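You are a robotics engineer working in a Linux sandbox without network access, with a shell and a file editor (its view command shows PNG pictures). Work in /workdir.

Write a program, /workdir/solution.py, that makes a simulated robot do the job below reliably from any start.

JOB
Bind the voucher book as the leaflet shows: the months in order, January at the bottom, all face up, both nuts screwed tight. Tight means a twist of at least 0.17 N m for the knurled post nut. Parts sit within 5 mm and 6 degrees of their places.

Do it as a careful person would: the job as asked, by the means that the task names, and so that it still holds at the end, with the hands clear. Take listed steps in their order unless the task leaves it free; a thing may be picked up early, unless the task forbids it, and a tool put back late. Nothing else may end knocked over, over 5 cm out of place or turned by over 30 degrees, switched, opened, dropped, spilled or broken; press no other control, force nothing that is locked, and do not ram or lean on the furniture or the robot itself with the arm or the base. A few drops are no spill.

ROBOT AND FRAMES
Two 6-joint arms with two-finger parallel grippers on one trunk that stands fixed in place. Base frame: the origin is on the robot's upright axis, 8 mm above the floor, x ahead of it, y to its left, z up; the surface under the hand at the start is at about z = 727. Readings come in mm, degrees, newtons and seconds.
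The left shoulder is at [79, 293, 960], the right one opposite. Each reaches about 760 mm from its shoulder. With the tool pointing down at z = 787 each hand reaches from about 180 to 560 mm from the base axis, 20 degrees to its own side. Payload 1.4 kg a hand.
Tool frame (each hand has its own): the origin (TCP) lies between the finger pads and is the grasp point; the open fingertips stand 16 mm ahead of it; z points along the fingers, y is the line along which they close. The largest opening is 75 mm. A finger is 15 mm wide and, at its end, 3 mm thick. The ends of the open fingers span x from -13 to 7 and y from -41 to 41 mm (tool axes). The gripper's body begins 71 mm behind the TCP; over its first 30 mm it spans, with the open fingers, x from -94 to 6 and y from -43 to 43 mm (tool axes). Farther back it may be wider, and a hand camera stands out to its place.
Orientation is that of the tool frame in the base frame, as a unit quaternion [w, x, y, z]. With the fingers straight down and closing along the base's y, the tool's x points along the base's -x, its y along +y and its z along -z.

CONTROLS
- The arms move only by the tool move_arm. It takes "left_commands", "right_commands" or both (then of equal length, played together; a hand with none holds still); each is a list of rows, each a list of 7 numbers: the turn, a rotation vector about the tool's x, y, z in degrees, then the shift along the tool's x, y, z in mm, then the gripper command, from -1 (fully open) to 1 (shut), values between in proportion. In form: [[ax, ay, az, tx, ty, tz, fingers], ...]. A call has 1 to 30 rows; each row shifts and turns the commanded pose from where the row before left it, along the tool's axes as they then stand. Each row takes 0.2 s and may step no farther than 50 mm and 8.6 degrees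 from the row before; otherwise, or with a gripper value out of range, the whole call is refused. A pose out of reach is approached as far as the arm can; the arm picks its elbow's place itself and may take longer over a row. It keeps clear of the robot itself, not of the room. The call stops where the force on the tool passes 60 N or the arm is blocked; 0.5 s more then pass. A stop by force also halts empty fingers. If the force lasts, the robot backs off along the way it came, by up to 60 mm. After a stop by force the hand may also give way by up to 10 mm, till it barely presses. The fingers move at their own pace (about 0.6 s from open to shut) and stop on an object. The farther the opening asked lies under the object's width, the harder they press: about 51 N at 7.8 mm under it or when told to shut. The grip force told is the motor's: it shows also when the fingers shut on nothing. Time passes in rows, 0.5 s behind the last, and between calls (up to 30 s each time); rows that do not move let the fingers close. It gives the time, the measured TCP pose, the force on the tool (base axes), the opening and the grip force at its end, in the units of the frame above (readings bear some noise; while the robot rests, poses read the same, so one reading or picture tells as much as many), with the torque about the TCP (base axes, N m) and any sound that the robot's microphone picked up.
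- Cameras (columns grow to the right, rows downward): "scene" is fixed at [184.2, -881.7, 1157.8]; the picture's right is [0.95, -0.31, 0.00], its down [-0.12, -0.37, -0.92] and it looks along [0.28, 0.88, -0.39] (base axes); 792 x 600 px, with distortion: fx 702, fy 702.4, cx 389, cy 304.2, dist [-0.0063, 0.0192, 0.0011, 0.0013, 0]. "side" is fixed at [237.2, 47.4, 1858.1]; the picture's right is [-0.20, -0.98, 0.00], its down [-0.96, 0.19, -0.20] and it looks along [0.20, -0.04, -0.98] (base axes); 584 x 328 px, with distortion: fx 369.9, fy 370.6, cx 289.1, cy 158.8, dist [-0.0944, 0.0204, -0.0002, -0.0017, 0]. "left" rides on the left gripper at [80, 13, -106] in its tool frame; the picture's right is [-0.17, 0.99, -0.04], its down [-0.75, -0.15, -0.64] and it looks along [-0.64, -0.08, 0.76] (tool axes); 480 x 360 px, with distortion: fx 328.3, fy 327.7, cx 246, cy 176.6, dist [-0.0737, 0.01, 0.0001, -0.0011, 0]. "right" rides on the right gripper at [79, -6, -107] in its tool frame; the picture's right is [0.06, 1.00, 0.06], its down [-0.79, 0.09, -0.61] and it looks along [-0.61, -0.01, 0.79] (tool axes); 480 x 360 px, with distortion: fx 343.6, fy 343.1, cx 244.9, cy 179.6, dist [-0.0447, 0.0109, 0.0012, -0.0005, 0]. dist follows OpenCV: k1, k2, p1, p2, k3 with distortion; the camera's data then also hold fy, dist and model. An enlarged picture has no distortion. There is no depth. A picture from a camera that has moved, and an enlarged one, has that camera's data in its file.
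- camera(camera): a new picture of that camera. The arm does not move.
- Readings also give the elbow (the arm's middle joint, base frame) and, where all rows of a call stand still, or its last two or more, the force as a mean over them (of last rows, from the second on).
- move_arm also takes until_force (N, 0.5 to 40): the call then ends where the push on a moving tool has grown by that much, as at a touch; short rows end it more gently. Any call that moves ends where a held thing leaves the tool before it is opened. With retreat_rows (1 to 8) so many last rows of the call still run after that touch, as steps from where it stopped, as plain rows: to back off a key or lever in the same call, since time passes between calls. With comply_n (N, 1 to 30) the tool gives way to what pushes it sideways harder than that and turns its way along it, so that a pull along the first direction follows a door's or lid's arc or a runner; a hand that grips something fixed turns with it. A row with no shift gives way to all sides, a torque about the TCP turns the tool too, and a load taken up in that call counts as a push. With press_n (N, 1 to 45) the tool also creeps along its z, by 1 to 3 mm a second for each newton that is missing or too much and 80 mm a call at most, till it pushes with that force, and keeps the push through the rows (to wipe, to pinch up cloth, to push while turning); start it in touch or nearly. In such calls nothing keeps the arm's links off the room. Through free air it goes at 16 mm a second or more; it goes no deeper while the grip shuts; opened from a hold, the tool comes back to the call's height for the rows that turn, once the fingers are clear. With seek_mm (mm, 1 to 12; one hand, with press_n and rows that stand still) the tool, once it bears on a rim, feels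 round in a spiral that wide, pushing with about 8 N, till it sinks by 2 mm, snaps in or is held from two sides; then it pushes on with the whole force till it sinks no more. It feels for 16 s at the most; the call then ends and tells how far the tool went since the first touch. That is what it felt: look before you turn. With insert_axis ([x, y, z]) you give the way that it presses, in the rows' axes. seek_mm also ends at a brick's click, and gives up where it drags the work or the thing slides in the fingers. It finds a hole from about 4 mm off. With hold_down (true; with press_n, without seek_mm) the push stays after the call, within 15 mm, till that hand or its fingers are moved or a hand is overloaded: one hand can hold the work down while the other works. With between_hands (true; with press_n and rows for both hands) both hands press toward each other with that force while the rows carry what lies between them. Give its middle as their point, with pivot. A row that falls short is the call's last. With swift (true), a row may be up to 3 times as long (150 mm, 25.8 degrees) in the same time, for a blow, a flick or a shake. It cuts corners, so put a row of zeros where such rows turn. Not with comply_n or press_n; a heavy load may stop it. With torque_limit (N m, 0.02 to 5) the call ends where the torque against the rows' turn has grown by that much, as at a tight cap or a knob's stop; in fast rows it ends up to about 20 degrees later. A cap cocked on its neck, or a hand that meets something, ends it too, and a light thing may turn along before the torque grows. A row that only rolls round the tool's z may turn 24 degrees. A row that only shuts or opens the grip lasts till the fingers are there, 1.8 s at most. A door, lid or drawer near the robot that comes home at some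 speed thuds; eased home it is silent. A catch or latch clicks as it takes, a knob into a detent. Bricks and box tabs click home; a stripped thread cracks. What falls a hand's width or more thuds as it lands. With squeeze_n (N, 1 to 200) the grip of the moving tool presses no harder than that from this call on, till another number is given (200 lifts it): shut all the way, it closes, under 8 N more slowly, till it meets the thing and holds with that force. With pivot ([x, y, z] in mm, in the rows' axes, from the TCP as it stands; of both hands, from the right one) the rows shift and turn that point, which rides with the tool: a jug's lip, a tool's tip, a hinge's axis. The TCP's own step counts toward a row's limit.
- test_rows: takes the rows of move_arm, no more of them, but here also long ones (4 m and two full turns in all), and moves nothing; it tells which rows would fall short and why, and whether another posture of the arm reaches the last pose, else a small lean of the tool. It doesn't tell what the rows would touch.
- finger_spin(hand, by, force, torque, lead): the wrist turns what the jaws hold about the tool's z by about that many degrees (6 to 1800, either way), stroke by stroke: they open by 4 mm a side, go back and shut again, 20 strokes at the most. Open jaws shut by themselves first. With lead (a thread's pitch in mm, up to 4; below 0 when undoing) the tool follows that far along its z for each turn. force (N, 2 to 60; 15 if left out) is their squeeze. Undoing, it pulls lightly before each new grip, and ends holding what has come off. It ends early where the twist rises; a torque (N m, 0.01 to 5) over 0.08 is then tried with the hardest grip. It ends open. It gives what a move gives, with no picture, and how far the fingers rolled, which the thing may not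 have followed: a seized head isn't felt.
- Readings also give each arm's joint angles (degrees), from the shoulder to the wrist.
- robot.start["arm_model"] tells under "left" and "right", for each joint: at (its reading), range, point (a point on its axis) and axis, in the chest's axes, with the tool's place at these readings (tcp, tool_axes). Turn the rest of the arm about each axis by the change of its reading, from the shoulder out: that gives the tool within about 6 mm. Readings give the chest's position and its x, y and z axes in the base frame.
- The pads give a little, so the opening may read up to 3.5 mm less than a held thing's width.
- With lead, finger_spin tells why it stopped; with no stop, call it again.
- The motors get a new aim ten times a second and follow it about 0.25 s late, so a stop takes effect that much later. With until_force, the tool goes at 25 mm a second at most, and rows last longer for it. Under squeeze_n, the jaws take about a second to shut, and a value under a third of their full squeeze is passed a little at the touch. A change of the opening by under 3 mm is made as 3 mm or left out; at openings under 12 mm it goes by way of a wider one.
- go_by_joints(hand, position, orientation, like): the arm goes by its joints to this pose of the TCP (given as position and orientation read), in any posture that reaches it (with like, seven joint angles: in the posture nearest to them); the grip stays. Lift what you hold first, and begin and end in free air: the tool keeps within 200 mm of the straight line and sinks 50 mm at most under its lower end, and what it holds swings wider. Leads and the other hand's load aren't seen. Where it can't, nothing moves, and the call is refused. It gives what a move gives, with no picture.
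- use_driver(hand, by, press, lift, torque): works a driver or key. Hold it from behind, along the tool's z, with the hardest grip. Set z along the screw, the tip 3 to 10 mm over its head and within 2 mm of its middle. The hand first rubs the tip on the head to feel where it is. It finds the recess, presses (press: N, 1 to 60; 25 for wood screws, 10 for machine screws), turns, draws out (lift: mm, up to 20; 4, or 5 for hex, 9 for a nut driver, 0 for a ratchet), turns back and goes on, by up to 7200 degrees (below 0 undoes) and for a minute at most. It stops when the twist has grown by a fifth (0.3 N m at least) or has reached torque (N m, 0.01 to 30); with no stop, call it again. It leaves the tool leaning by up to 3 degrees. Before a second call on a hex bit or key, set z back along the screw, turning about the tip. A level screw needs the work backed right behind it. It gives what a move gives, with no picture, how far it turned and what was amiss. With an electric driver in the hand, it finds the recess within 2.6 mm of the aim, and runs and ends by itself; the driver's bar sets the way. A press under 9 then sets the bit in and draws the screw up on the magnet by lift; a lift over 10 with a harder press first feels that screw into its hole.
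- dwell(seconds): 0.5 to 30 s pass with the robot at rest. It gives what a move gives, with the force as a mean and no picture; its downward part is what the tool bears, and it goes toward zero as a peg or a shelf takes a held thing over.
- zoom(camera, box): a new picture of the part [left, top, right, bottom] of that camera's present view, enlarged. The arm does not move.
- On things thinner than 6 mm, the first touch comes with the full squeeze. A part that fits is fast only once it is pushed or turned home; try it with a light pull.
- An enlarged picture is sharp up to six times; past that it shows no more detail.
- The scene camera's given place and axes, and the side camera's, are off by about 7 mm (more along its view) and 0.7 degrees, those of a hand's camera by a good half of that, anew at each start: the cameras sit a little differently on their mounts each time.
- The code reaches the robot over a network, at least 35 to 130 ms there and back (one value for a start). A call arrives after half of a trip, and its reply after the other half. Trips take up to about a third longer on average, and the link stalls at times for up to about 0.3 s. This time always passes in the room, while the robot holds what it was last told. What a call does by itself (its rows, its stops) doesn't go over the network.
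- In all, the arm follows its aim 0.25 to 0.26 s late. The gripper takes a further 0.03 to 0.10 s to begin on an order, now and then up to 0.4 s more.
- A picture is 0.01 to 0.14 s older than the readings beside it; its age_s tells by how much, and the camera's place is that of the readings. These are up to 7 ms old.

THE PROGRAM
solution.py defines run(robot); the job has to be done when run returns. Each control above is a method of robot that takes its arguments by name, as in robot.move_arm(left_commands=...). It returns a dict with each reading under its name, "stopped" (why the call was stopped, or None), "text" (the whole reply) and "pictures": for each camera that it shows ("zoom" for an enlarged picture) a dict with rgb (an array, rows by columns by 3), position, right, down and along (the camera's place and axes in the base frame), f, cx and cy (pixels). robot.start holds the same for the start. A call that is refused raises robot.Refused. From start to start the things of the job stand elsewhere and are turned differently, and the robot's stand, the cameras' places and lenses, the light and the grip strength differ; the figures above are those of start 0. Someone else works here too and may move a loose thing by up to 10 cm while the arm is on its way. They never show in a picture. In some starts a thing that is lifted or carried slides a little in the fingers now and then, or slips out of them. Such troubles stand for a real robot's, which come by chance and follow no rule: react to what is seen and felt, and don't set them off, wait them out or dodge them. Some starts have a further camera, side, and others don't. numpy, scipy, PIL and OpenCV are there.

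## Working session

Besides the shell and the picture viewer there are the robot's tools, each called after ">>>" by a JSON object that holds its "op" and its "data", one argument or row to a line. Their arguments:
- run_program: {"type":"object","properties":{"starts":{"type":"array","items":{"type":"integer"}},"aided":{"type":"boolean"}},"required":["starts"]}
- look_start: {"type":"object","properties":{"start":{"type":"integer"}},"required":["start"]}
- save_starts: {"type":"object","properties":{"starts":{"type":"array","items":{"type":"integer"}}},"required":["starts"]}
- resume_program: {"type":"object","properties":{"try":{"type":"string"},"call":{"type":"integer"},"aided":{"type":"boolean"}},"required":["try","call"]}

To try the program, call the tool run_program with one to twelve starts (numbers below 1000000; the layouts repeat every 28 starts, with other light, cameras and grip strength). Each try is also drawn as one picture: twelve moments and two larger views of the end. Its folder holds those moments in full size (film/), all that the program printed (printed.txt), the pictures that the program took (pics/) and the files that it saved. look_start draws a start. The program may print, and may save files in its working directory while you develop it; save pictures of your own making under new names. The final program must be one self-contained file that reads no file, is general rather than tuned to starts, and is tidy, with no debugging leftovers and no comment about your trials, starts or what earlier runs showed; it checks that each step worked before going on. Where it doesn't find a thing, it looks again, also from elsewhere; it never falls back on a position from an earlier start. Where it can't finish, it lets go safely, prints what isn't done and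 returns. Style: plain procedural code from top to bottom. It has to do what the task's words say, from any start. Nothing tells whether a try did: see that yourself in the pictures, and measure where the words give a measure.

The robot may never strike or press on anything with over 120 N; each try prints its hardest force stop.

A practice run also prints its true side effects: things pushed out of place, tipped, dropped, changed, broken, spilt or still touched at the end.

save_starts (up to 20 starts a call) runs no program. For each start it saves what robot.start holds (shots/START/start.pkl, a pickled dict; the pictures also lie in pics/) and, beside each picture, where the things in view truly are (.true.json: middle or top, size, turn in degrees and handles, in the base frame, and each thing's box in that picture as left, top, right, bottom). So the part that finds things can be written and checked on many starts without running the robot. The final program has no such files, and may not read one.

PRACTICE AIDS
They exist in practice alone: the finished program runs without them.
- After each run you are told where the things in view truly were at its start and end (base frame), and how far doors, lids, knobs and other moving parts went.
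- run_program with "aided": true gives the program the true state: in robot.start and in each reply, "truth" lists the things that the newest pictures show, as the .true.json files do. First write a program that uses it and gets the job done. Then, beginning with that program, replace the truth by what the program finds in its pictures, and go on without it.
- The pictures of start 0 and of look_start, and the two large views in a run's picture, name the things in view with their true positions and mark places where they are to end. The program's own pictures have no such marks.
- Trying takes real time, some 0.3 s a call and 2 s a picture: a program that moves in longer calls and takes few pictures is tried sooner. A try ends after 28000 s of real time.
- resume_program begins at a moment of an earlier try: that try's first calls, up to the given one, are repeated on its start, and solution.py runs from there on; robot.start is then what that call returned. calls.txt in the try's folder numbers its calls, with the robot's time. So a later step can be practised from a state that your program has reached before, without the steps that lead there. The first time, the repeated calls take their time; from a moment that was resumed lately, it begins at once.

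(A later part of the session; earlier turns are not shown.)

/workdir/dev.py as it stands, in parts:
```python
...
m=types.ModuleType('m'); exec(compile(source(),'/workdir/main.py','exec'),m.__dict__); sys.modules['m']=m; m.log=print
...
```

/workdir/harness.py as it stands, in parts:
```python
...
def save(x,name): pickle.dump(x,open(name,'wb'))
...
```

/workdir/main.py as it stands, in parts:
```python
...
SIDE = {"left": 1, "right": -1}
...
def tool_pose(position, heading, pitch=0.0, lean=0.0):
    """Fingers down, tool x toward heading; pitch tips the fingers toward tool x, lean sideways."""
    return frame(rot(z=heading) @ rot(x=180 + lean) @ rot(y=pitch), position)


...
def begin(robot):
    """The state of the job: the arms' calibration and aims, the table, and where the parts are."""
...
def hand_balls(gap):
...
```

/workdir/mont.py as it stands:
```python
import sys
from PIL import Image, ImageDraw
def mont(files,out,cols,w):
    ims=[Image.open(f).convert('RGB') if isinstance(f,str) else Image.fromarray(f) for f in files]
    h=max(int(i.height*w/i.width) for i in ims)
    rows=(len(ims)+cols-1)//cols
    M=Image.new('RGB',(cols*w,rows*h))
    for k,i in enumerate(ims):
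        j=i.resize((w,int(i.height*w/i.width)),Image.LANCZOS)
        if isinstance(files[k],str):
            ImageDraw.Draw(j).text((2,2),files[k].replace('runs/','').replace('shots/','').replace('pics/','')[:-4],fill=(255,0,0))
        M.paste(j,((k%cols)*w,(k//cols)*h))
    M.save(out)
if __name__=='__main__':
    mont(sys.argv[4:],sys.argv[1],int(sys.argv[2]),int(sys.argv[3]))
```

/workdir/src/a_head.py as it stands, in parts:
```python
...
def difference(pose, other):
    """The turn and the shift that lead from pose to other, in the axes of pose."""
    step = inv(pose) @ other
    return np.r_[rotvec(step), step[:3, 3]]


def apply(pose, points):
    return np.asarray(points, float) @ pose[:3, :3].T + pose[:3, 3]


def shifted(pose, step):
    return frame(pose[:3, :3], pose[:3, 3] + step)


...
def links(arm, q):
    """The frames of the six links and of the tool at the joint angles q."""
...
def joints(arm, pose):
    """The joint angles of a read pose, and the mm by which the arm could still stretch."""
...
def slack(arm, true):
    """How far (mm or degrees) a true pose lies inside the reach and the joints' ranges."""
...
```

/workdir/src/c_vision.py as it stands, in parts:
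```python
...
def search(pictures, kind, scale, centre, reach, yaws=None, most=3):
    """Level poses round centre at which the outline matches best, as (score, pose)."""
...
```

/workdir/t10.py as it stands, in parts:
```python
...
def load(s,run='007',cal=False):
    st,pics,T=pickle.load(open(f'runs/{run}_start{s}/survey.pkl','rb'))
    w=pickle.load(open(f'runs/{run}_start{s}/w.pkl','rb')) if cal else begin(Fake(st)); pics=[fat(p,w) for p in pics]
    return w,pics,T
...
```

```bash
cd /workdir && grep -n "stopped\|force on\|body" runs/045_start9/log.txt | grep -v "would meet" | cut -c1-330 | head -8; cat runs/045_start9/printed.txt | head; cat dev.py; grep -l test_rows *.py
```

```text
447:  #352 t=440.9 move_arm l n=2  p=[293.8, -71.8, 798.7] F=[6.3, -5.5, -3.5] M=[0.15, -0.1, 0.27] gap=68.6 grip=0.1 stopped in row 2 (left hand): the force on the tool passed its limit at 61 N (the readings are from after the stop) (hand on the robot's body); the commanded pose is now the measured one {'stops so far': '1, the 
448:MISHAP stopped in row 2 (left hand): the force on the tool passed its limit at 61 N (the readings are from after the stop) (hand on the robot's body); the commanded pose is now the measured one
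457:  #358 t=445.6 move_arm l n=2  p=[288.7, -74.0, 816.8] F=[7.3, -0.4, 11.8] M=[-0.08, 1.7, 0.09] gap=68.9 grip=0.0 stopped in row 2 (left hand): the force on the tool passed its limit at 75 N (the readings are from after the stop) (hand on the robot's body); the commanded pose is now the measured one {'stops so far': '2, the 
458:MISHAP stopped in row 2 (left hand): the force on the tool passed its limit at 75 N (the readings are from after the stop) (hand on the robot's body); the commanded pose is now the measured one
467:  #364 t=450.2 move_arm l n=2  p=[281.2, -70.6, 804.2] F=[16.4, 1.0, 27.8] M=[-0.53, 4.3, -0.17] gap=67.7 grip=0.1 stopped in row 2 (left hand): the force on the tool passed its limit at 82 N (the readings are from after the stop) (hand on the robot's body); the commanded pose is now the measured one {'stops so far': '3, the
468:MISHAP stopped in row 2 (left hand): the force on the tool passed its limit at 82 N (the readings are from after the stop) (hand on the robot's body); the commanded pose is now the measured one
477:  #370 t=455.2 move_arm l n=2  p=[290.9, -70.5, 819.5] F=[6.9, 2.9, 14.2] M=[-0.25, 1.99, -0.07] gap=67.7 grip=0.1 stopped in row 2 (left hand): the force on the tool passed its limit at 74 N (the readings are from after the stop) (hand on the robot's body); the commanded pose is now the measured one {'stops so far': '4, the
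478:MISHAP stopped in row 2 (left hand): the force on the tool passed its limit at 74 N (the readings are from after the stop) (hand on the robot's body); the commanded pose is now the measured one
Not done: not bound are January, February, March, April, May, June, July, August, September, October, November, December, cover, bar, first nut, second nut. Last mishap: stopped in row 2 (left hand): the force on the tool passed its limit at 78 N (the readings are from after the stop) (hand on the robot's body); the commanded pose is now the measured one.
import os; os.environ["OPENBLAS_NUM_THREADS"]="1"
import pickle,glob,json,time,sys,os,re
import numpy as np, cv2
np.set_printoptions(precision=2,suppress=True,linewidth=200)
def source(): return ''.join(open(f).read() for f in sorted(glob.glob('/workdir/src/*.py'))).rstrip()+'\n'
import types,linecache
linecache.cache['/workdir/main.py']=(0,None,source().splitlines(True),'/workdir/main.py')
m=types.ModuleType('m'); exec(compile(source(),'/workdir/main.py','exec'),m.__dict__); sys.modules['m']=m; m.log=print
from mont import mont
def things(L):
    T={}
    for t in L:
        n=t['name'].split()[0].capitalize() if 'bundle' in t['name'] else t['name'].split()[-1]
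        b='bundle' in t['name']
        c=np.array([*t['centre'][:2],t['foot_top_z'][1] if n!='back' else t['foot_top_z'][0]+6])-b*m.rot(z=t['yaw'])@[6,0,0]
        T[n]=m.frame(m.rot(z=t['yaw']),c)
        if n=='back': T['scale']=(t['size'][0]+t['size'][2])/279; T['table']=t['foot_top_z'][0]
    return T
def truth(s): return things([t for f in glob.glob(f'/workdir/shots/{s}/pics/*.true.json') for t in json.load(open(f))['things']])
def draw(p,items=(),k=1):
    im=cv2.resize(p['rgb'],None,fx=k,fy=k,interpolation=cv2.INTER_CUBIC)
    for kind,scale,T,col in items:
        P=m.outline(kind)[0]*scale if isinstance(kind,str) else np.array(kind,float)*scale
        for u in m.project(p,m.apply(T,P)): cv2.circle(im,tuple(((np.clip((u+.5)*k-.5,-99,9999))*16).round().astype(int).tolist()),12,col,-1,cv2.LINE_AA,4)
    return im
def ortho(pics,T,xr,yr,k=1):
    U,V=np.meshgrid(np.arange(xr[0],xr[1],1/k),-np.arange(-yr[1],-yr[0],1/k)); G=m.apply(T,np.stack([U,V,0*U],-1));a=0;b=1e-30
    for p in pics:
        uv=m.project(p,G);wt=(m.sample(p['free'],uv)/m.norm(G-p['camera'][:3,3])**8)[...,None];a=a+wt*m.sample(p['rgb'],uv);b=b+wt
    return (a/b).astype(np.uint8)
def slim(p): return {k:v for k,v in p.items() if k not in('tone','free')}
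def fat(p,w=None):
    p['tone']=np.log(p['rgb'].astype(np.float32)+40)*1.15
    if w: m.register(w,p)
    return p
class Fake:
    def __init__(s,st): s.start=st
cv2.setNumThreads(1)
if __name__=='__main__': open('/workdir/main.py','w').write(source())
```

```bash
cd /workdir && for d in runs/04[2-5]_*; do echo $d $(grep -c "would meet" $d/log.txt) $(grep -o "row [0-9]*: [a-zA-Z' ]*" $d/log.txt | sed 's/row [0-9]*: //' | sort | uniq -c | tr '\n' ';'); done; ls runs/045_start9
```

```text
runs/042_start0 0
runs/042_start1 2 2 the arm would meet the robot's body;
runs/042_start2 0
runs/042_start3 1 1 the arm would meet the robot's body;
runs/043_start1 0
runs/043_start10 0
runs/043_start2 0
runs/043_start4 0
runs/043_start5 0 2 joint ;
runs/043_start6 0
runs/043_start8 0
runs/043_start9 0
runs/044_start8 0
runs/045_start10 0
runs/045_start11 0
runs/045_start12 0
runs/045_start13 0
runs/045_start14 0
runs/045_start15 0
runs/045_start16 0
runs/045_start17 0
runs/045_start19 0
runs/045_start9 144 144 the arm would meet the robot's body;
calls.txt
ck0.pkl
ck113.pkl
ck143.pkl
ck170.pkl
ck197.pkl
ck223.pkl
ck248.pkl
ck273.pkl
ck298.pkl
ck323.pkl
ck348.pkl
ck354.pkl
ck360.pkl
ck366.pkl
ck372.pkl
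ck378.pkl
ck384.pkl
ck390.pkl
ck396.pkl
ck402.pkl
ck408.pkl
ck413.pkl
ck419.pkl
ck425.pkl
ck431.pkl
ck437.pkl
ck71.pkl
ck85.pkl
ck97.pkl
film
film.png
log.txt
p
pics
printed.txt
solution.py
```

```bash
cd /workdir && cat > solution.py <<'E'
import sys; sys.path.insert(0,'/workdir')
from harness import *
def run(robot):
    w=m.begin(robot); out=[]; rng=np.random.default_rng(0); t0=time.time()
    for k in range(420):
        hand='left' if k%4 else 'right'; s=m.SIDE[hand]; arm=w[hand]
        for _ in range(2000):
            az=rng.uniform(-35,75)*s; z=rng.choice([750,790,850,920,970]); head=rng.uniform(-180,180); pitch=rng.choice([0,25,25,-28,15,30,-45]); lean=rng.choice([0,0,0,20,-20])
            d=m.rot(z=az)[:,0]
            poses=[m.tool_pose(d*r+[0,0,z],head,pitch,lean) for r in range(420,120,-10)]
            ok=[m.slack(arm,p)>0 for p in poses]
            if all(ok[:21]): break
        way=[arm['aim']]+poses
        rows=[[*m.difference(a,b).round(6).tolist(),-1] for a,b in zip(way,way[1:])]
        try: r=robot.test_rows(**{hand+'_commands':rows})
        except robot.Refused as e: print('ref',e); continue
        if k<4: print(hand,az,z,head,pitch,lean,{a:b for a,b in r.items() if a!='pictures'})
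        out.append((hand,poses,r['text']))
        if time.time()-t0>900: break
    save((out,{h:{k:v for k,v in w[h].items() if k!='lens'} for h in m.HANDS}),'probe.pkl'); print(len(out),time.time()-t0)
E
```

```text
(no output)
```

>>> {"op": "run_program", "data": {
  "starts": [0]
}}

```text
start 0: the program ran to its end; ended at 66 s after 420 calls; force stops 0; side effects: none; picture: runs/046_start0/film.png
truly, at the start (base frame, mm): voucher book back middle [532.0, 39.0, 789.0], turned -81.0 degrees; january receipt bundle middle [549.0, -152.0, 731.0], turned -89.0 degrees; february receipt bundle middle [784.0, 309.0, 731.0], turned -117.0 degrees; march receipt bundle middle [374.0, -357.0, 731.0], turned -118.0 degrees; april receipt bundle middle [525.0, 247.0, 731.0], turned -89.0 degrees; may receipt bundle middle [635.0, -344.0, 731.0], turned -99.0 degrees; june receipt bundle middle [460.0, 419.0, 731.0], turned -87.0 degrees; july receipt bundle middle [333.0, -126.0, 731.0], turned -65.0 degrees; august receipt bundle middle [661.0, 198.0, 731.0], turned -92.0 degrees; september receipt bundle middle [392.0, 225.0, 731.0], turned -82.0 degrees; october receipt bundle middle [515.0, -381.0, 731.0], turned -122.0 degrees; november receipt bundle middle [652.0, 400.0, 731.0], turned -86.0 degrees; december receipt bundle middle [656.0, -147.0, 731.0], turned -88.0 degrees; voucher book cover middle [644.0, 3.0, 741.0], turned 98.0 degrees; clamp bar middle [711.0, 19.0, 743.0], turned -85.0 degrees; knurled post nut middle [400.0, 37.0, 734.0], turned -120.0 degrees
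truly, at the end (base frame, mm): voucher book back middle [532.0, 39.0, 789.0], turned -81.0 degrees; january receipt bundle middle [549.0, -152.0, 731.0], turned -89.0 degrees; february receipt bundle middle [784.0, 309.0, 731.0], turned -117.0 degrees; march receipt bundle middle [374.0, -357.0, 731.0], turned -118.0 degrees; april receipt bundle middle [525.0, 247.0, 731.0], turned -89.0 degrees; may receipt bundle middle [635.0, -344.0, 731.0], turned -99.0 degrees; june receipt bundle middle [460.0, 419.0, 731.0], turned -87.0 degrees; july receipt bundle middle [333.0, -126.0, 731.0], turned -65.0 degrees; august receipt bundle middle [661.0, 198.0, 731.0], turned -92.0 degrees; september receipt bundle middle [392.0, 225.0, 731.0], turned -82.0 degrees; october receipt bundle middle [515.0, -381.0, 731.0], turned -122.0 degrees; november receipt bundle middle [652.0, 400.0, 731.0], turned -86.0 degrees; december receipt bundle middle [656.0, -147.0, 731.0], turned -88.0 degrees; voucher book cover middle [644.0, 3.0, 741.0], turned 98.0 degrees; clamp bar middle [711.0, 19.0, 743.0], turned -85.0 degrees; knurled post nut middle [400.0, 37.0, 734.0], turned -120.0 degrees
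right -35.06578560535998 850 -165.2495313829699 25 0 {'stopped': None, 'text': "right hand would fall short: row 21, 22, 23, 24, 25, 26, 27, 28, 29, 30 (row 21: the arm would meet the robot's body; short by 8.0 mm and 0.0 degrees; no clear posture reaches the last pose from here)", 'right hand would fall short': "row 21, 22, 23, 24, 25, 26, 27, 28, 29, 30 (row 21: the arm would meet the robot's body; short by 8.0 mm and 0.0 degrees; no clear posture reaches the last pose from here)"}
left 45.24462170823982 920 156.62607256359655 -28 0 {'stopped': None, 'text': "left hand would fall short: row 8, 9, 10, 11, 12, 13, 14, 15, 16, 17, 18, 19, 20, 21, 22, 23, 24, 25, 26, 27, 28, 29, 30 (row 8: the arm would meet the robot's body; short by 10.0 mm and 0.0 degrees; another posture of the arm reaches the last pose)", 'left hand would fall short': "row 8, 9, 10, 11, 12, 13, 14, 15, 16, 17, 18, 19, 20, 21, 22, 23, 24, 25, 26, 27, 28, 29, 30 (row 8: the arm would meet the robot's body; short by 10.0 mm and 0.0 degrees; another posture of the arm reaches the last pose)"}
left -0.8733936885148808 850 140.21562036564006 -28 0 {'stopped': None, 'text': 'left hand would fall short: row 1, 2, 3, 4, 24, 25, 26, 27, 28, 29, 30 (row 1: the arm would meet the other arm; short by 30.0 mm and 7.0 degrees; no clear posture reaches the last pose from here)', 'left hand would fall short': 'row 1, 2, 3, 4, 24, 25, 26, 27, 28, 29, 30 (row 1: the arm would meet the other arm; short by 30.0 mm and 7.0 degrees; no clear posture reaches the last pose from here)'}
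left 4.357471637997726 970 25.750739062713933 25 0 {'stopped': None, 'text': 'left hand would fall short: row 1, 2, 3, 4, 5, 6, 7, 8, 9, 10, 11, 12, 13, 14, 15, 16, 17, 18, 19, 20, 21, 22, 23, 24, 25, 26, 27, 28, 29, 30 (row 1: the arm would meet the other arm; short by 95.0 mm and 93.0 degrees; another posture of the arm reaches the last pose)', 'left hand would fall short': 'row 1, 2, 3, 4, 5, 6, 7, 8, 9, 10, 11, 12, 13, 14, 15, 16, 17, 18, 19, 20, 21, 22, 23, 24, 25, 26, 27, 28, 29, 30 (row 1: the arm would meet the other arm; short by 95.0 mm and 93.0 degrees; another posture of the arm reaches the last pose)'}
420 120.43988370895386
```

```bash
cd /workdir && cat > t60.py <<'E'
from dev import *
import matplotlib
E
python t60.py 2>&1 | tail -1; cat > t60.py <<'E'
from dev import *
import collections
out,W=pickle.load(open(sorted(glob.glob('runs/*/probe.pkl'))[-1],'rb'))
C=collections.Counter();hits=[];free=[]
for hand,poses,text in out:
    g=re.search(r"\(row (\d+): ([^;]*); short by ([\d.]+)",text)
    if not g: C['free']+=1; free+=[(hand,p) for p in poses]; continue
    k=int(g[1]); C[g[2][:30],k>1]+=1
    free+=[(hand,p) for p in poses[:k-1]]
    if 'body' in g[2] and k>1: hits.append((hand,poses[k-1],poses[k-2],float(g[3])))
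if __name__=='__main__':
    print(C)
    rows=[]
    for hand,p,q,s in hits:
        sd=m.SIDE[hand];qq=m.joints(W[hand],q)[0];L=m.links(W[hand],qq)
        rows.append(np.r_[q[:3,3]*(1,sd,1),L[4][:3,3]*(1,sd,1),L[3][:3,3]*(1,sd,1),m.apply(q,(92,0,-116))*(1,sd,1),qq*(sd,1,1,1,sd,sd),sd])
    rows=np.array(rows);print('tcp | wrist | wrist4 | cam | q');print(rows[rows[:,4].argsort()].round().astype(int)[::2])
E
python - <<'E'
import sys,numpy as np;np.set_printoptions(threshold=100000)
sys.path.insert(0,'/workdir');import os;os.chdir('/workdir');exec(open('t60.py').read())
E
```

```text
ModuleNotFoundError: No module named 'matplotlib'
Counter({("the arm would meet the robot's", True): 208, ('the arm would meet the other a', False): 89, 'free': 78, ('the arm would meet the other a', True): 24, ('joint 6 at its end (1 is at th', True): 10, ("the arm would meet the robot's", False): 6, ('joint 4 at its end (1 is at th', True): 5})
tcp | wrist | wrist4 | cam | q
[[ 149  -13  920   56  -49 1060   56  -64 1132    3    5  936  -91   67   84   85   47  -78   -1]
 [ 251   69  750  210  -33  882  219  -54  953  263  101  894  -66   42   89   61   18   43   -1]
 [ 256   86  750  191  -16  872  200  -38  942  267  105  896  -67   44   96   56   24   51    1]
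 [ 221   64  750  258  -13  899  268  -29  971  196  117  886  -58   45   89   61    2    7   -1]
 [ 138   60  920   33   -1 1042   30  -24 1112  156   71 1066  -95   74   97   85   24   51   -1]
 [ 313   68  790  282    6  947  285    3 1021  181   28  846  -53   55   92   55   34  -57   -1]
 [ 221   94  850  196   12  999  202   -1 1072  238  150  986  -65   68  100   69   10   41   -1]
 [ 204  -48  790  262   15  939  259   19 1013  165  -92  926  -55   58  101   44  -15 -103   -1]
 [ 196   42  850  162   21 1017  165   13 1091   81  -31  909  -70   75  105   67   27 -104   -1]
 [ 139   17  920   53   22 1069   53   24 1143   -8   25  937  -92   86  105   70   45  -87   -1]
 [ 282  102  850  199   30  982  203   23 1056  308  124  994  -63   70  107   59   24   75   -1]
 [ 245  -51  790  217   30  939  191   75  992  197   88  807  -60   67  124  -11   -8    8   -1]
 [ 288  115  790  213   34  922  218   25  995  311  140  934  -60   60  109   48   24   71    1]
 [ 212  167  850  219   39  965  241    3 1026  266  174  988  -59   59   99   85   10   50    1]
 [ 209  -16  850  145   42  999  130   88 1054  101   83  867  -72   87  129    7   20  -22    1]
 [ 199   23  790  268   43  946  263   49 1020  148  110  899  -51   63  106   41  -19  -16    1]
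 [ 125   63  970   26   45 1110   25   36 1183  -15  108  986  -97   91  100   87   48  -72    1]
 [ 310   17  750  247   47  907  230   70  975  182  -33  806  -54   60  118    9   26  -83    1]
 [ 232   93  750  230   49  916  230   49  990  236  185  866  -56   61  113   38    0   36    1]
 [ 230   14  850  172   52 1007  155   90 1069  208  149  906  -66   87  125   19    5   30    1]
 [ 254   57  750  298   55  916  298   55  990  162   62  866  -46   55  103   42    0  -43    1]
 [ 226  148  750  264   56  890  284   32  957  280  200  878  -50   48  101   62   -2   51    1]
 [ 253  161  850  215   58  982  226   41 1053  265  194  994  -57   70  108   68   20   50    1]
 [ 280   15  750  205   58  899  180  100  954  153   89  767  -59   61  131  -21   20  -21    1]
 [ 248   29  790  186   60  947  167   96 1009  210  161  846  -62   76  131    2    7   27    1]
 [ 207   37  850  177   62 1017  162   91 1084  102  123  909  -64   89  123   30   11  -22    1]
 [ 209  -21  850  232   63  999  209   94 1062  248  121  867  -54   82  121   19  -34   42    1]
 [ 178  145  790  269   68  914  295   39  977  130  109  925  -48   52  100   73    3  -35    1]
 [ 206  -41  750  244   72  874  225   95  942  146  -35  885  -51   55  124   -3  -21 -100    1]
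 [ 170   59  750  254   75  899  260   68  973  112   48  886  -49   57  113   42  -13  -59    1]
 [ 249  185  790  231   76  922  245   58  993  254  219  934  -53   61  113   56   18   44   -1]
 [ 285  145  750  231   79  899  233   75  973  323  190  886  -52   60  119   35   15   77    1]
 [ 310   17  750  279   80  907  250  109  969  178   58  806  -45   61  122   -5    2  -41    1]
 [ 259   76  750  303   80  916  303   80  990  167   68  866  -42   57  107   41    0  -47    1]
 [ 229  161  850  194   83  999  199   74 1072  254  214  986  -58   81  117   62   12   55    1]
 [ 179   90  790  264   84  939  274   74 1012  120   94  926  -47   63  110   54  -10  -42    1]
 [ 235   50  750  226   88  917  207  113  984  205  182  809  -52   69  130    3  -12   23    1]
 [ 248  150  790  205   93  946  200  100 1020  185  228  899  -55   76  127   32   19   20    1]
 [ 161  164  750  257   94  874  284   66  937  116  125  885  -46   48  108   62    2  -37    1]
 [ 194   49  790  293   97  922  303   88  995  163   34  934  -41   59  108   51  -23  -65    1]
 [ 285  167  850  199   98  982  201   95 1056  311  188  994  -56   82  123   51   25   85   -1]
 [ 232   60  750  228   99  917  209  122  985  217  195  809  -50   69  131    4  -15   30    1]
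 [ 194   48  790  304  100  912  317   89  984  175   39  936  -39   55  105   54  -27  -62    1]
 [ 175  116  750  294  102  874  322   78  938  156   59  885  -40   46  102   63  -10  -58    1]
 [ 231   66  790  243  103  957  231  116 1029  274  194  849  -47   76  124   28  -24   58    1]
 [ 190   64  790  291  107  922  303   97  995  158   50  934  -40   60  109   52  -22  -61   -1]
 [ 210   13  750  265  108  882  260  114  956  192  -16  894  -43   57  121   20  -24 -104    1]
 [ 229   73  790  239  111  957  226  125 1029  265  204  849  -47   78  127   26  -24   56   -1]
 [ 166   92  750  274  113  882  290   99  953  132   86  894  -41   53  113   46  -19  -49   -1]
 [ 197   98  790  238  113  956  238  113 1030  110   67  906  -46   75  123   43    0  -66    1]
 [ 243  140  750  280  117  916  280  117  990  164  188  866  -40   63  118   36    0   -8   -1]
 [ 227   39  790  260  119  939  242  135 1009  283  175  807  -42   73  127   17  -42   63    1]
 [ 181  158  790  294  121  914  325   97  977  150  106  925  -37   54  105   70   -3  -45   -1]
 [ 247  234  750  198  123  872  210  108  943  255  254  896  -52   57  129   34   26   58   -1]
 [ 189  147  750  287  126  890  305  112  961  179  222  878  -38   54  112   50  -18   11    1]
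 [ 211   62  790  264  129  939  263  130 1013  175   15  926  -40   71  122   38  -15  -92   -1]
 [ 205  219  750  271  131  882  295  112  950  185  247  894  -39   53  114   53    6   13    1]
 [ 193  105  850  274  132  999  283  126 1072  138   86  986  -38   78  113   63  -12  -56    1]
 [ 243  176  790  237  133  956  237  133 1030  254  268  906  -43   78  126   42    0   54    1]
 [ 263  216  750  230  137  899  235  132  973  285  270  886  -44   65  129   32   14   68    1]
 [ 207   75  790  282  140  930  298  129 1002  232    4  918  -36   64  115   54  -20 -107    1]
 [ 202  130  790  300  143  930  325  126  998  184   57  918  -33   60  109   64   -8  -72    1]
 [ 196  100  750  268  146  899  274  142  973  146   68  886  -37   62  123   35  -14  -68    1]
 [ 209   68  790  298  147  914  317  135  985  238   15  925  -33   59  113   54  -27  -97    1]
 [ 195   43  750  251  148  874  237  160  946  137   59  885  -38   60  133    2  -29  -77   -1]
 [ 205   79  850  247  154  999  245  155 1073  176   28  986  -38   87  124   51  -15  -99    1]
 [ 203  260  850  268  158  972  297  138 1037  191  278  996  -34   72  115   75   11   20    1]
 [ 166  129  750  271  160  882  289  148  953  133  119  894  -33   57  121   42  -19  -47   -1]
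 [ 192  218  750  263  170  899  279  160  971  143  250  886  -33   62  125   43    0    1    1]
 [ 197  118  750  264  172  899  269  169  973  152   81  886  -32   64  128   32  -14  -71   -1]
 [ 203  108  750  275  177  890  293  167  961  231   39  878  -30   59  123   43  -19 -104    1]
 [ 205  105  790  280  186  922  288  181  996  181   80  934  -28   68  125   41  -24  -73    1]
 [ 184  198  850  269  188  999  284  179 1071  125  205  986  -28   83  120   67   -5  -21    1]
 [ 221  117  750  261  192  899  261  192  973  193   65  886  -28   67  132   25  -15  -90   -1]
 [ 175  205  790  296  199  912  329  185  977  154  207  936  -23   60  116   62  -10  -18    1]
 [ 186  135  850  284  203  974  296  198 1047  142  176  985  -23   78  121   58  -30  -28    1]
 [ 232  338  920  195  215 1035  214  203 1105  285  326 1058  -32  104  130   82   31   94    1]
 [ 238  183  750  266  216  916  266  216  990  179  112  866  -22   72  133   29    0  -72    1]
 [ 200  288  850  287  220  982  315  210 1050  172  309  994  -19   77  118   72    8   17    1]
 [ 203  163  790  264  222  939  272  219 1013  161  122  926  -21   77  131   42  -14  -64    1]
 [ 213  131  750  272  224  882  279  222  956  195  102  894  -20   62  131   26  -24  -76    1]
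 [ 170  197  750  275  229  882  300  221  951  137  186  894  -18   58  126   43  -14  -33    1]
 [ 211  328  790  263  231  922  285  224  992  194  359  934  -19   70  130   50   17   40    1]
 [ 201  180  850  294  239  982  316  233 1053  172  162  994  -15   78  119   67  -18  -44   -1]
 [ 209  155  790  267  248  922  277  246  995  191  125  934  -14   73  133   39  -24  -71    1]
 [ 162  344  920  239  253 1044  266  246 1113  109  316 1055  -15   97  123   86   23    4    1]
 [ 209  341  920  187  258 1069  188  258 1143  224  398 1056  -18  120  131   81   15   87   -1]
 [ 210  228  850  303  263  990  334  258 1058  208  154  978   -9   77  116   75   -3  -62    1]
 [ 207  319  850  314  267  974  352  262 1037  221  377  985   -7   70  113   79    2   45    1]
 [ 166  237  750  282  268  874  314  263  941  139  291  885   -8   55  125   46  -18    8    1]
 [ 253  256  920  217  271 1087  184  277 1153  129  309  979  -10  123  130   56   -6   12    1]
 [ 152  348  920  246  276 1044  284  271 1108  177  403 1055   -7   94  121   93    8   55    1]
 [ 148  249  970  121  277 1137   91  288 1204   55  347 1029  -20  146  123   87  -12   23   -1]
 [ 170  283  790  291  280  912  328  277  976  148  283  936   -5   62  122   60   -2   -3    1]
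 [ 200  347  850  289  282  982  316  279 1051  172  367  994   -5   79  121   70   13   29    1]
 [ 203  221  970  148  287 1119  104  293 1178  109  333  987   -8  146  130   69  -28   32    1]
 [ 173  269  750  277  306  882  307  307  950  141  258  894    2   59  128   45   -8  -16    1]
 [ 174  371  920  211  310 1076  206  309 1150   78  343 1029    4  117  128   76   20   11    1]
 [ 157  232  920  239  322 1042  268  325 1110  143  216 1066    7   98  124   87  -19  -37    1]
 [ 171  234  970  147  331 1110  138  327 1184  110  191 1098   19  135  127   91  -24  -53    1]
 [ 183  225  920  228  335 1044  259  342 1111  232  191 1055   12  100  125   89  -20  -78   -1]
 [ 179  266  920  224  354 1060  251  363 1128  229  210 1048   18  102  123   92  -10  -76    1]
 [ 208  282  850  275  355  990  304  363 1058  241  215  978   14   81  122   74   -5  -65    1]
 [ 163  287  920  224  379 1052  249  391 1121  144  258 1064   26   99  123   89  -12  -28   -1]]
```

View /workdir/runs/045_start9/film.png

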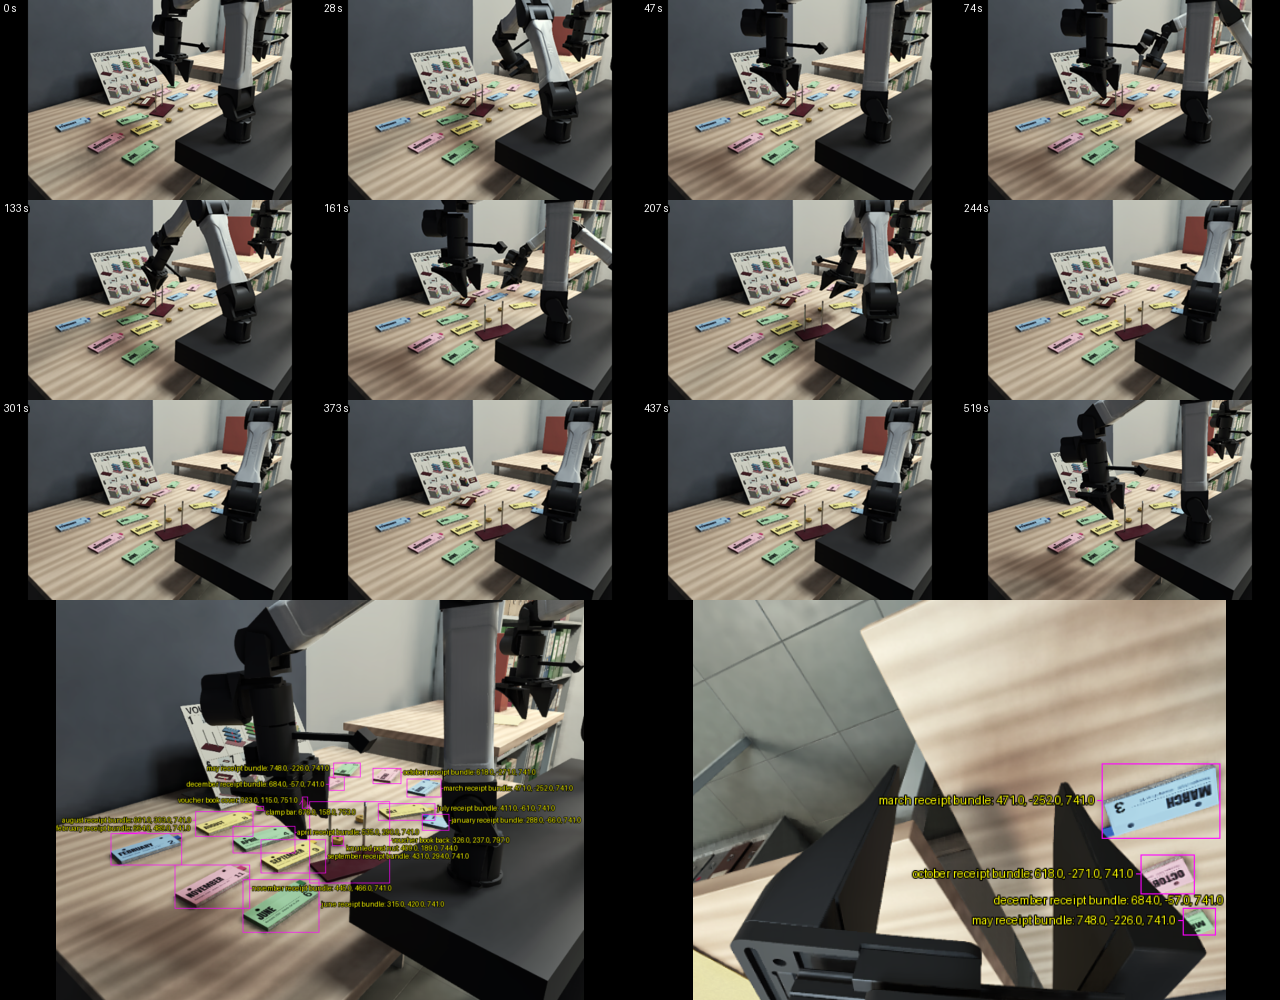

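```bash
cd /workdir && cat > t61.py <<'E'
from t60 import *
from scipy.optimize import least_squares
B=m.hand_balls(75)
def cloud(hand,p):
    L=m.links(W[hand],m.joints(W[hand],p)[0])
    return np.r_[np.c_[m.apply(p,B[:,:3]),B[:,3]],[[*L[3][:3,3],35],[*m.apply(L[3],(74,0,50)),35]]]
def dist(c,x):
    dx=c[:,0]-x[0];dz=np.maximum(x[1]-c[:,2],c[:,2]-x[2]);d=np.hypot(np.maximum(dx,0),np.maximum(dz,0))+np.minimum(np.maximum(dx,dz),0)-c[:,3]
    return d
H=[(h,m.shifted(p,(q-p)[:3,3]*min(s,10)/10)) for h,p,q,s in hits if p[2,3]<900]
Cs=[cloud(h,p) for h,p in H]
r=least_squares(lambda x:[dist(c,x).min() for c in Cs],[130,830,900],loss='soft_l1',f_scale=5);print(r.x)
d=np.array([dist(c,r.x).min() for c in Cs]);i=np.array([dist(c,r.x).argmin() for c in Cs])
for k in sorted(set(i)): print(k,B[k] if k<len(B) else '',np.sort(d[i==k]).round())
for k in d.argsort()[-12:]:
    h,p=H[k];print(h,p[:3,3],p[:3,0],p[:3,2],d[k].round(),i[k],m.joints(W[h],p)[0].round())
E
python t61.py
```

```text
[169.25 798.32 849.67]
0 [-80. -36. -75.  14.] [ 7.  8.  8.  8. 13.]
3 [-80.  36. -75.  14.] [3.]
8 [-32. -36. -75.  14.] [4.]
12 [ -8. -36. -75.  14.] [-12.   4.]
15 [ -8.  36. -75.  14.] [3.]
18 [ -44.    0. -170.   48.] [-17. -11.  -8.]
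21 [  24.    0. -115.   12.] [-3.]
22 [  36.    0. -115.   12.] [5.]
24 [  60.    0. -115.   12.] [-2.]
26 [  92.   -8. -116.   19.] [-13. -13.  -5.  -3.  -3.  -3.  -3.  -2.]
27 [  92.    8. -116.   19.] [-10.  -4.  -3.  -2.]
28 [ -3.79 -39.05  14.5    1.55] [-1. -1.  1.]
29 [  5.45 -39.05  14.5    1.55] [-7. -7. -5. -4. -4. -4. -4. -4. -3. -3. -1.]
30 [-3.79 39.05 14.5   1.55] [-2.]
31 [ 5.45 39.05 14.5   1.55] [-5. -5. -5. -4. -4. -4. -4. -4. -4. -4. -3. -3.  0.]
32 [ -7.05 -39.17  11.     1.67] [-3.  2.]
38 [-10.77 -39.3    7.     1.8 ] [-3.]
40 [  5.2 -39.3   7.    1.8] [-4. -2. -1.]
43 [ 5.2 39.3  7.   1.8] [-3. -2. -2. -2. -2. -1. -1.]
47 [  5.03 -39.47   2.     1.97] [-4. -3. -2.]
48 [-15.41  39.47   2.     1.97] [2.]
51 [ 5.03 39.47  2.    1.97] [-1.]
56 [  4.83 -39.67  -4.     2.17] [-6. -1. -0.  0.  1.  1.]
61 [ 4.83 39.67 -4.    2.17] [0.]
62 [-29.64 -39.9  -11.     2.4 ] [4. 5.]
67 [  4.6 -39.9 -11.    2.4] [-4. -3. -2. -2. -1. -1.]
68 [-29.64  39.9  -11.     2.4 ] [2.]
73 [  4.6  39.9 -11.    2.4] [-0. -0. -0. -0.  0.]
80 [  3.47 -41.03 -19.     3.53] [2.]
87 [  3.47  41.03 -19.     3.53] [4.]
94 [  1.62 -42.88 -28.     5.38] [-2. -1.  6.]
101 [  1.62  42.88 -28.     5.38] [-1.  6.]
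102 [-65.81 -44.94 -38.     7.44] [0.]
103 [-54.92 -44.94 -38.     7.44] [3.]
108 [ -0.44 -44.94 -38.     7.44] [-1. -1. -1. -1. -0.  1.  1.]
109 [-65.81  44.94 -38.     7.44] [-0.]
115 [ -0.44  44.94 -38.     7.44] [-0.  0.  1.  1.  1.  1.  2.  2.  2.]
116 [-80.7 -47.  -52.    9.5] [2. 2. 3. 5. 5. 7.]
122 [ -2.5 -47.  -52.    9.5] [-3. -3. -1. -1.  0.  0.  1.  1.  1.  1.  2.  2.  2.  2.  3.  3.  3.  3.  3.  3.  4.  4.]
123 [-80.7  47.  -52.    9.5] [2. 4. 5. 6. 7. 7. 7.]
126 [-41.6  47.  -52.    9.5] [4.]
129 [ -2.5  47.  -52.    9.5] [-3. -2. -1. -1. -1. -1.  0.  1.  1.  2.  2.  3.  3.  3.  4.  4.  5.  5.]
left [225.6   13.46 850.  ] [ 0.15  0.88 -0.44] [ 0.31 -0.47 -0.83] 6.0 94 [-66.  88. 126.  19.   5.  30.]
right [260.37 -67.58 790.  ] [ 0.29 -0.86  0.42] [ 0.14 -0.4  -0.91] 6.0 123 [ 64.  46.  85.  69. -17. -42.]
left [220.34  92.57 850.  ] [-0.56 -0.7  -0.44] [ 0.55  0.08 -0.83] 6.0 101 [ -64.   97.  131.   44.   32. -106.]
left [287.05 114.38 790.  ] [0.62 0.66 0.42] [ 0.29  0.31 -0.91] 7.0 0 [-60.  60. 109.  48.  24.  71.]
right [ 283.83 -187.19  850.  ] [ 0.76 -0.49  0.42] [ 0.36 -0.23 -0.91] 7.0 123 [ 53.  89. 130.  46. -25. -95.]
right [ 282.98 -165.85  850.  ] [ 0.7  -0.57  0.42] [ 0.33 -0.27 -0.91] 7.0 123 [ 56.  82. 123.  51. -25. -84.]
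right [ 282.25 -101.67  850.  ] [ 0.69 -0.59  0.42] [ 0.32 -0.28 -0.91] 7.0 123 [ 63.  70. 107.  59. -24. -75.]
left [263.79 198.28 850.  ] [0.4  0.81 0.42] [ 0.19  0.38 -0.91] 7.0 116 [-52.  78. 118.  61.  22.  62.]
left [264.82 221.12 750.  ] [0.41 0.88 0.26] [ 0.11  0.23 -0.97] 8.0 0 [-43.  66. 130.  30.  14.  72.]
left [281.01 142.33 750.  ] [0.62 0.74 0.26] [ 0.17  0.2  -0.97] 8.0 0 [-53.  60. 119.  35.  15.  76.]
left [261.86 215.29 750.  ] [0.37 0.89 0.26] [ 0.1   0.24 -0.97] 8.0 0 [-44.  65. 129.  32.  14.  68.]
left [297.02  77.65 850.  ] [0.63 0.67 0.4 ] [ 0.52  0.01 -0.85] 13.0 0 [-64.  77. 120.  33.  29.  77.]
```

```bash
cd /workdir && W=150 ./S 045_start16 | tail -32 | head -22; ls runs/045_start16/ck* | sort -V | tail -3; cat t50.py | head -20
```

```text
GRIP second nut right 23.4 22.8 [-1.7 0.09 0.47] 0.0
CK 1424 ('second nut',) 4084
BOOK 0.99 [0.05 -0.19 0. 0.08 -0.03 -2.14]
SEEN second nut 0.88 [-0. 0. -14.77 5.21 -1.87 0.14]
SEEN second nut 1.0 [0. -0. -0. -8.2 0.15 1.6 ]
STEP second nut carry right
GRIP second nut right 24.0 22.1 [-1.53 -0.13 0.39] 0.0
CK 1442 ('second nut',) 4121
BOOK 0.99 [0.17 -0.13 -0.01 0.06 0.07 -2.2 ]
SEEN second nut 0.9 [-0. 0. -14.61 3.99 -1.4 0.23]
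SEEN second nut 1.0 [0. -0. 0. -7. 1.31 1.94]
STEP second nut carry right
GRIP second nut right 23.4 23.2 [-0.37 0.13 -0.02] 0.0
CK 1460 ('second nut',) 4157
BOOK 0.99 [-0.13 -0.34 0.19 -0.32 -0.09 -2.32]
SEEN second nut 0.92 [-0. 0. -14.69 2.82 -1.6 0.73]
SEEN second nut 0.98 [0. 0. 0. -5.17 1.34 0.84]
STEP second nut carry right
GRIP second nut right 24.0 21.9 [0.2 -0.08 0.62] 0.0
CK 1478 ('second nut',) 4193
BOOK 0.99 [0.07 -0.2 -0.16 0.17 -0.24 -2.32]
SEEN second nut 0.92 [-0. 0. -14.78 2.22 -1.35 0.34]
runs/045_start16/ck1478.pkl
runs/045_start16/ck1496.pkl
runs/045_start16/ck1514.pkl
from dev import *
from m import *
d='runs/043_start5'
w=pickle.load(open(f'{d}/ck144.pkl','rb'))
p=fat(pickle.load(open(f'{d}/p/147.pkl','rb')),w)
w['reply']={'left_opening':75};arm=w['left'];arm['aim']=p['read']
recognise(w,p,'back',40,24)
deed,hand,part,plan=next_step(w,'back')
def fol(w,hand,poses,gap=None,**k):
    for q in poses: print(q[:3,3],joints(arm,to_read(arm,q)),round(slack(arm,q),1))
m.follow=fol;m.trim=lambda *a:0
print(joints(arm,arm['aim']),arm['usual_error'])
travel(w,'left',shifted(w['parts']['back']@plan[0],LIFT*UP),36)
st=pickle.load(open('shots/0/start.pkl','rb'));print(st['arm_model']['left']['range'])
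```

```bash
cd /workdir && for d in runs/045_start1*; do echo "== $d: $(grep -c '^  #' $d/log.txt) calls, $(grep -o 't=[0-9.]*' $d/log.txt | tail -1)"; grep -E "^(MISHAP|TWIST)" $d/log.txt | cut -c1-90 | tr '\n' ';'; echo; grep ^STEP $d/log.txt | grep -v bind | sed 's/STEP //' | uniq -c | sed 's/  */ /g' | tr '\n' ';'; echo; done
```

```text
== runs/045_start10: 1033 calls, t=1785.2
TWIST 0.48 28;TWIST 0.49 28;TWIST 0.62 35;
 1 back carry left; 1 January carry right; 1 February push left; 1 February carry left; 1 March carry right; 4 May push right; 1 May carry right; 1 July carry right; 2 August push left; 1 September carry left; 1 October carry right; 1 November carry left; 1 December push right; 1 December drag left; 1 December carry right; 1 cover push left; 1 cover carry left; 1 bar push left; 1 bar carry right;
== runs/045_start11: 995 calls, t=1623.2
MISHAP stopped in row 6 (right hand): the held thing left the tool; the commanded pose is ;TWIST 0.47 49;TWIST 0.51 14;TWIST 0.46 14;
 1 back carry left; 1 January carry right; 2 February push left; 1 February carry left; 1 March carry right; 2 May push right; 1 May carry right; 1 July carry right; 2 August push left; 1 September carry left; 1 October carry right; 1 November carry left; 1 December push right; 1 December drag left; 1 December carry right; 2 cover push left; 1 cover carry left; 1 bar push left;
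== runs/045_start12: 1021 calls, t=1738.8
MISHAP February slipped;MISHAP November sits badly in the fingers;TWIST 0.57 21;TWIST 0.5 14;TWIST 0.53 7;
 1 back carry left; 1 January carry right; 2 February push left; 1 February carry left; 1 March carry right; 2 May push right; 1 May carry right; 1 July carry right; 2 August push left; 1 August carry left; 1 October carry right; 1 November carry left; 1 December push right; 1 December carry right; 1 cover carry right; 1 bar push left; 1 bar carry right;
== runs/045_start13: 958 calls, t=1599.8
MISHAP stopped in row 2 (right hand): the held thing left the tool; the commanded pose is ;MISHAP stopped in row 2 (right hand): the held thing left the tool; the commanded pose is ;TWIST 0.7 14;TWIST 0.7 21;TWIST 0.59 7;
 1 back carry left; 1 January carry right; 3 February push left; 1 February carry left; 3 March carry right; 1 May push right; 1 May carry right; 1 July carry right; 2 August push left; 1 October carry right; 1 November carry left; 1 December carry right; 1 cover carry right; 1 bar push left; 1 bar carry right;
== runs/045_start14: 1261 calls, t=2027.5
MISHAP the fingers missed February;MISHAP the fingers missed February;MISHAP the fingers missed February;MISHAP the fingers missed February;MISHAP the fingers missed February;MISHAP the fingers missed February;MISHAP the fingers missed February;MISHAP stopped in row 8 (left hand): the held thing left the tool; the commanded pose is n;MISHAP November slipped;TWIST 0.84 14;TWIST 0.76 7;TWIST 0.59 7;
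 1 back carry left; 5 January carry right; 4 February push left; 8 February carry left; 1 March carry right; 1 May push right; 2 May carry right; 3 August push left; 1 August carry left; 1 October push right; 1 October carry right; 2 November carry left; 2 December push right; 1 December carry right; 1 cover carry left; 1 bar push left;
== runs/045_start15: 948 calls, t=1451.3
MISHAP stopped in row 3 (left hand): the held thing left the tool; the commanded pose is n;MISHAP stopped in row 3 (left hand): the held thing left the tool; the commanded pose is n;MISHAP stopped in row 2 (left hand): the held thing left the tool; the commanded pose is n;TWIST 0.8 21;TWIST 0.64 14;TWIST 0.54 7;
 1 back carry left; 1 January carry left; 1 February push left; 1 February carry left; 1 March carry right; 4 May push right; 1 May drag right; 1 May carry right; 1 August carry left; 2 October push right; 1 October carry right; 1 December push left; 1 December carry left; 1 cover carry left; 1 bar push left;
== runs/045_start16: 1517 calls, t=2911.4
MISHAP stopped in row 2 (right hand): the held thing left the tool; the commanded pose is ;MISHAP stopped in row 1 (left hand): the held thing left the tool; the commanded pose is n;MISHAP stopped in row 3 (left hand): the held thing left the tool; the commanded pose is n;MISHAP cover sits badly in the fingers;TWIST 0.46 35;
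 1 back carry left; 1 January carry right; 9 February push left; 1 February drag left; 1 February carry left; 1 March carry right; 1 April carry right; 2 April carry left; 1 May carry right; 1 July carry right; 2 August push left; 1 August carry left; 1 September carry left; 1 October carry right; 1 November carry left; 1 December carry right; 2 cover carry right; 1 bar push right; 1 bar carry right; 26 second nut carry right;
== runs/045_start17: 943 calls, t=1633.2
MISHAP stopped in row 3 (right hand): the held thing left the tool; the commanded pose is ;MISHAP July slipped;TWIST 0.54 28;TWIST 0.53 28;TWIST 0.56 28;
 1 back carry left; 1 January carry right; 2 February push left; 1 February carry left; 1 March carry right; 1 April carry left; 1 May push right; 1 May carry right; 2 July carry right; 1 August push left; 1 September carry left; 1 October carry right; 1 November carry left; 1 December carry right; 1 cover carry right; 1 bar carry right;
== runs/045_start19: 1025 calls, t=1729.6
MISHAP stopped in row 2 (left hand): the held thing left the tool; the commanded pose is n;TWIST 0.53 21;TWIST 0.63 42;TWIST 0.61 49;
 1 back carry left; 1 January carry right; 6 February push left; 1 February drag left; 1 February carry left; 1 March carry right; 1 May carry right; 1 July carry right; 1 August push left; 1 August carry right; 1 October carry right; 2 November carry left; 1 December carry right; 1 cover carry right; 1 bar push right; 1 bar carry right; 1 second nut carry right;
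```

```bash
cd /workdir && W=130 ./S 045_start14 | awk '/January/{f=1} f' | grep -E "January|February|GRIP|MISHAP" | head -90
```

```text
CK 87 ('January',) 771
SEEN January 0.98 [-0.67 -0.12 0.09 -1.48 -0.36 0.52]
STEP January carry right
GRIP January right 55.7 5.6 [0.68 1.64 0.24] -0.68
CK 100 ('January',) 797
SEEN January 0.98 [-0.16 -0.1 0.03 2.52 11.43 2.67]
SEEN January 0.99 [0. 0.06 0.3 -2.6 -9.66 -2.31]
STEP January carry right
GRIP January right 55.2 7.4 [2.18 -0.63 1.23] -0.26
CK 118 ('January',) 827
SEEN January 0.98 [-0.19 0.14 -0.74 2.64 10.89 2.46]
SEEN January 0.99 [0.19 -0.15 0.31 -2.51 -10.65 -1.94]
STEP January carry right
GRIP January right 55.0 8.3 [0.97 -0.48 0.98] -0.26
CK 139 ('January',) 859
SEEN January 0.98 [-0.06 -0.02 -0.51 2.94 11.09 2.99]
SEEN January 0.99 [0.04 -0.02 0.36 -2.6 -11.07 -2.66]
STEP January carry right
GRIP January right 53.9 7.7 [0.63 -0.77 1.03] -0.26
GRIP AGAIN 55.7 4.2
CK 161 ('January',) 892
SEEN January 0.98 [-0.04 0.02 -0.76 2.49 10.21 2.42]
SEEN January 0.99 [0.03 -0.12 0.21 -2.12 -9.22 -1.61]
STEP January carry right
GRIP January right 55.4 7.7 [0.01 0.05 0.35] -0.26
CK 180 ('January',) 920
SEEN January 0.98 [-0.05 0.09 -0.29 3.36 10.44 2.24]
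STEP January bind left
GRIP January left 55.9 6.5 [0.6 -1.13 3.28] 0.42
CK 207 ('January',) 965
SEEN January 0.98 [0.29 0.76 -0.65 -2.38 0.92 7.68]
STEP January bind left
GRIP January left 55.7 6.4 [0.55 0.45 1.87] 0.42
PRINT January 0.97 [-1.86 -1.01 -0.08 -0.88 -0.98 -1.74]
CK 235 ('February',) 1012
SEEN February 0.97 [-0.29 0.17 0.31 1.98 6.54 1.72]
STEP February push left
CK 251 ('February',) 1039
SEEN February 0.94 [0.28 0.76 23.51 13.11 1.85 -2.21]
STEP February push left
CK 263 ('February',) 1054
SEEN February 0.99 [0.06 0.2 7.01 7.64 10.13 1.09]
STEP February push left
CK 274 ('February',) 1064
SEEN February 0.99 [-0.21 0.32 1.77 4.36 10.02 -0.04]
STEP February push left
CK 286 ('February',) 1079
SEEN February 0.98 [-0.22 0.29 -1.12 3.41 -0.38 -2.18]
STEP February carry left
GRIP February left 52.2 0.1 [5.51 4.92 11.33] 0.26
GRIP AGAIN 54.5 0.2
GRIP AGAIN 52.4 0.1
GRIP AGAIN 51.2 0.1
MISHAP the fingers missed February
CK 306 ('February',) 1108
SEEN February 0.99 [0.05 0. -1.78 -9.03 -0.09 2.78]
STEP February carry left
GRIP February left 52.2 0.0 [7.03 1.8 7.97] -0.47
GRIP AGAIN 54.5 0.1
GRIP AGAIN 51.2 0.0
GRIP AGAIN 51.4 0.1
MISHAP the fingers missed February
CK 324 ('February',) 1134
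SEEN February 0.97 [-0.17 0.01 -0.44 -0.67 -3.16 -3.12]
STEP February carry left
GRIP February left 52.5 0.1 [8.47 2.74 12.29] -0.47
GRIP AGAIN 54.5 2.0
GRIP AGAIN 51.6 0.4
GRIP AGAIN 51.6 0.3
MISHAP the fingers missed February
CK 343 ('February',) 1164
SEEN February 0.99 [0.07 -0.25 -0.55 -7.19 -0.88 0.14]
STEP February carry left
GRIP February left 52.5 0.7 [9.14 2.85 10.34] -0.47
GRIP AGAIN 51.4 0.1
GRIP AGAIN 54.5 0.3
GRIP AGAIN 51.4 0.0
MISHAP the fingers missed February
CK 362 ('February',) 1192
SEEN February 0.97 [-0.01 0.09 -1. -7.22 0.74 0.25]
STEP February carry left
GRIP February left 52.4 0.2 [7.25 3.43 10.84] -0.47
GRIP AGAIN 53.6 0.1
GRIP AGAIN 51.6 0.5
GRIP AGAIN 51.6 0.6
MISHAP the fingers missed February
CK 380 ('February',) 1222
SEEN February 0.98 [-0.05 -0.08 -1.15 -7.14 -3.32 -0.43]
STEP February carry left
GRIP February left 53.4 0.0 [8.26 2.24 10.73] -0.47
```

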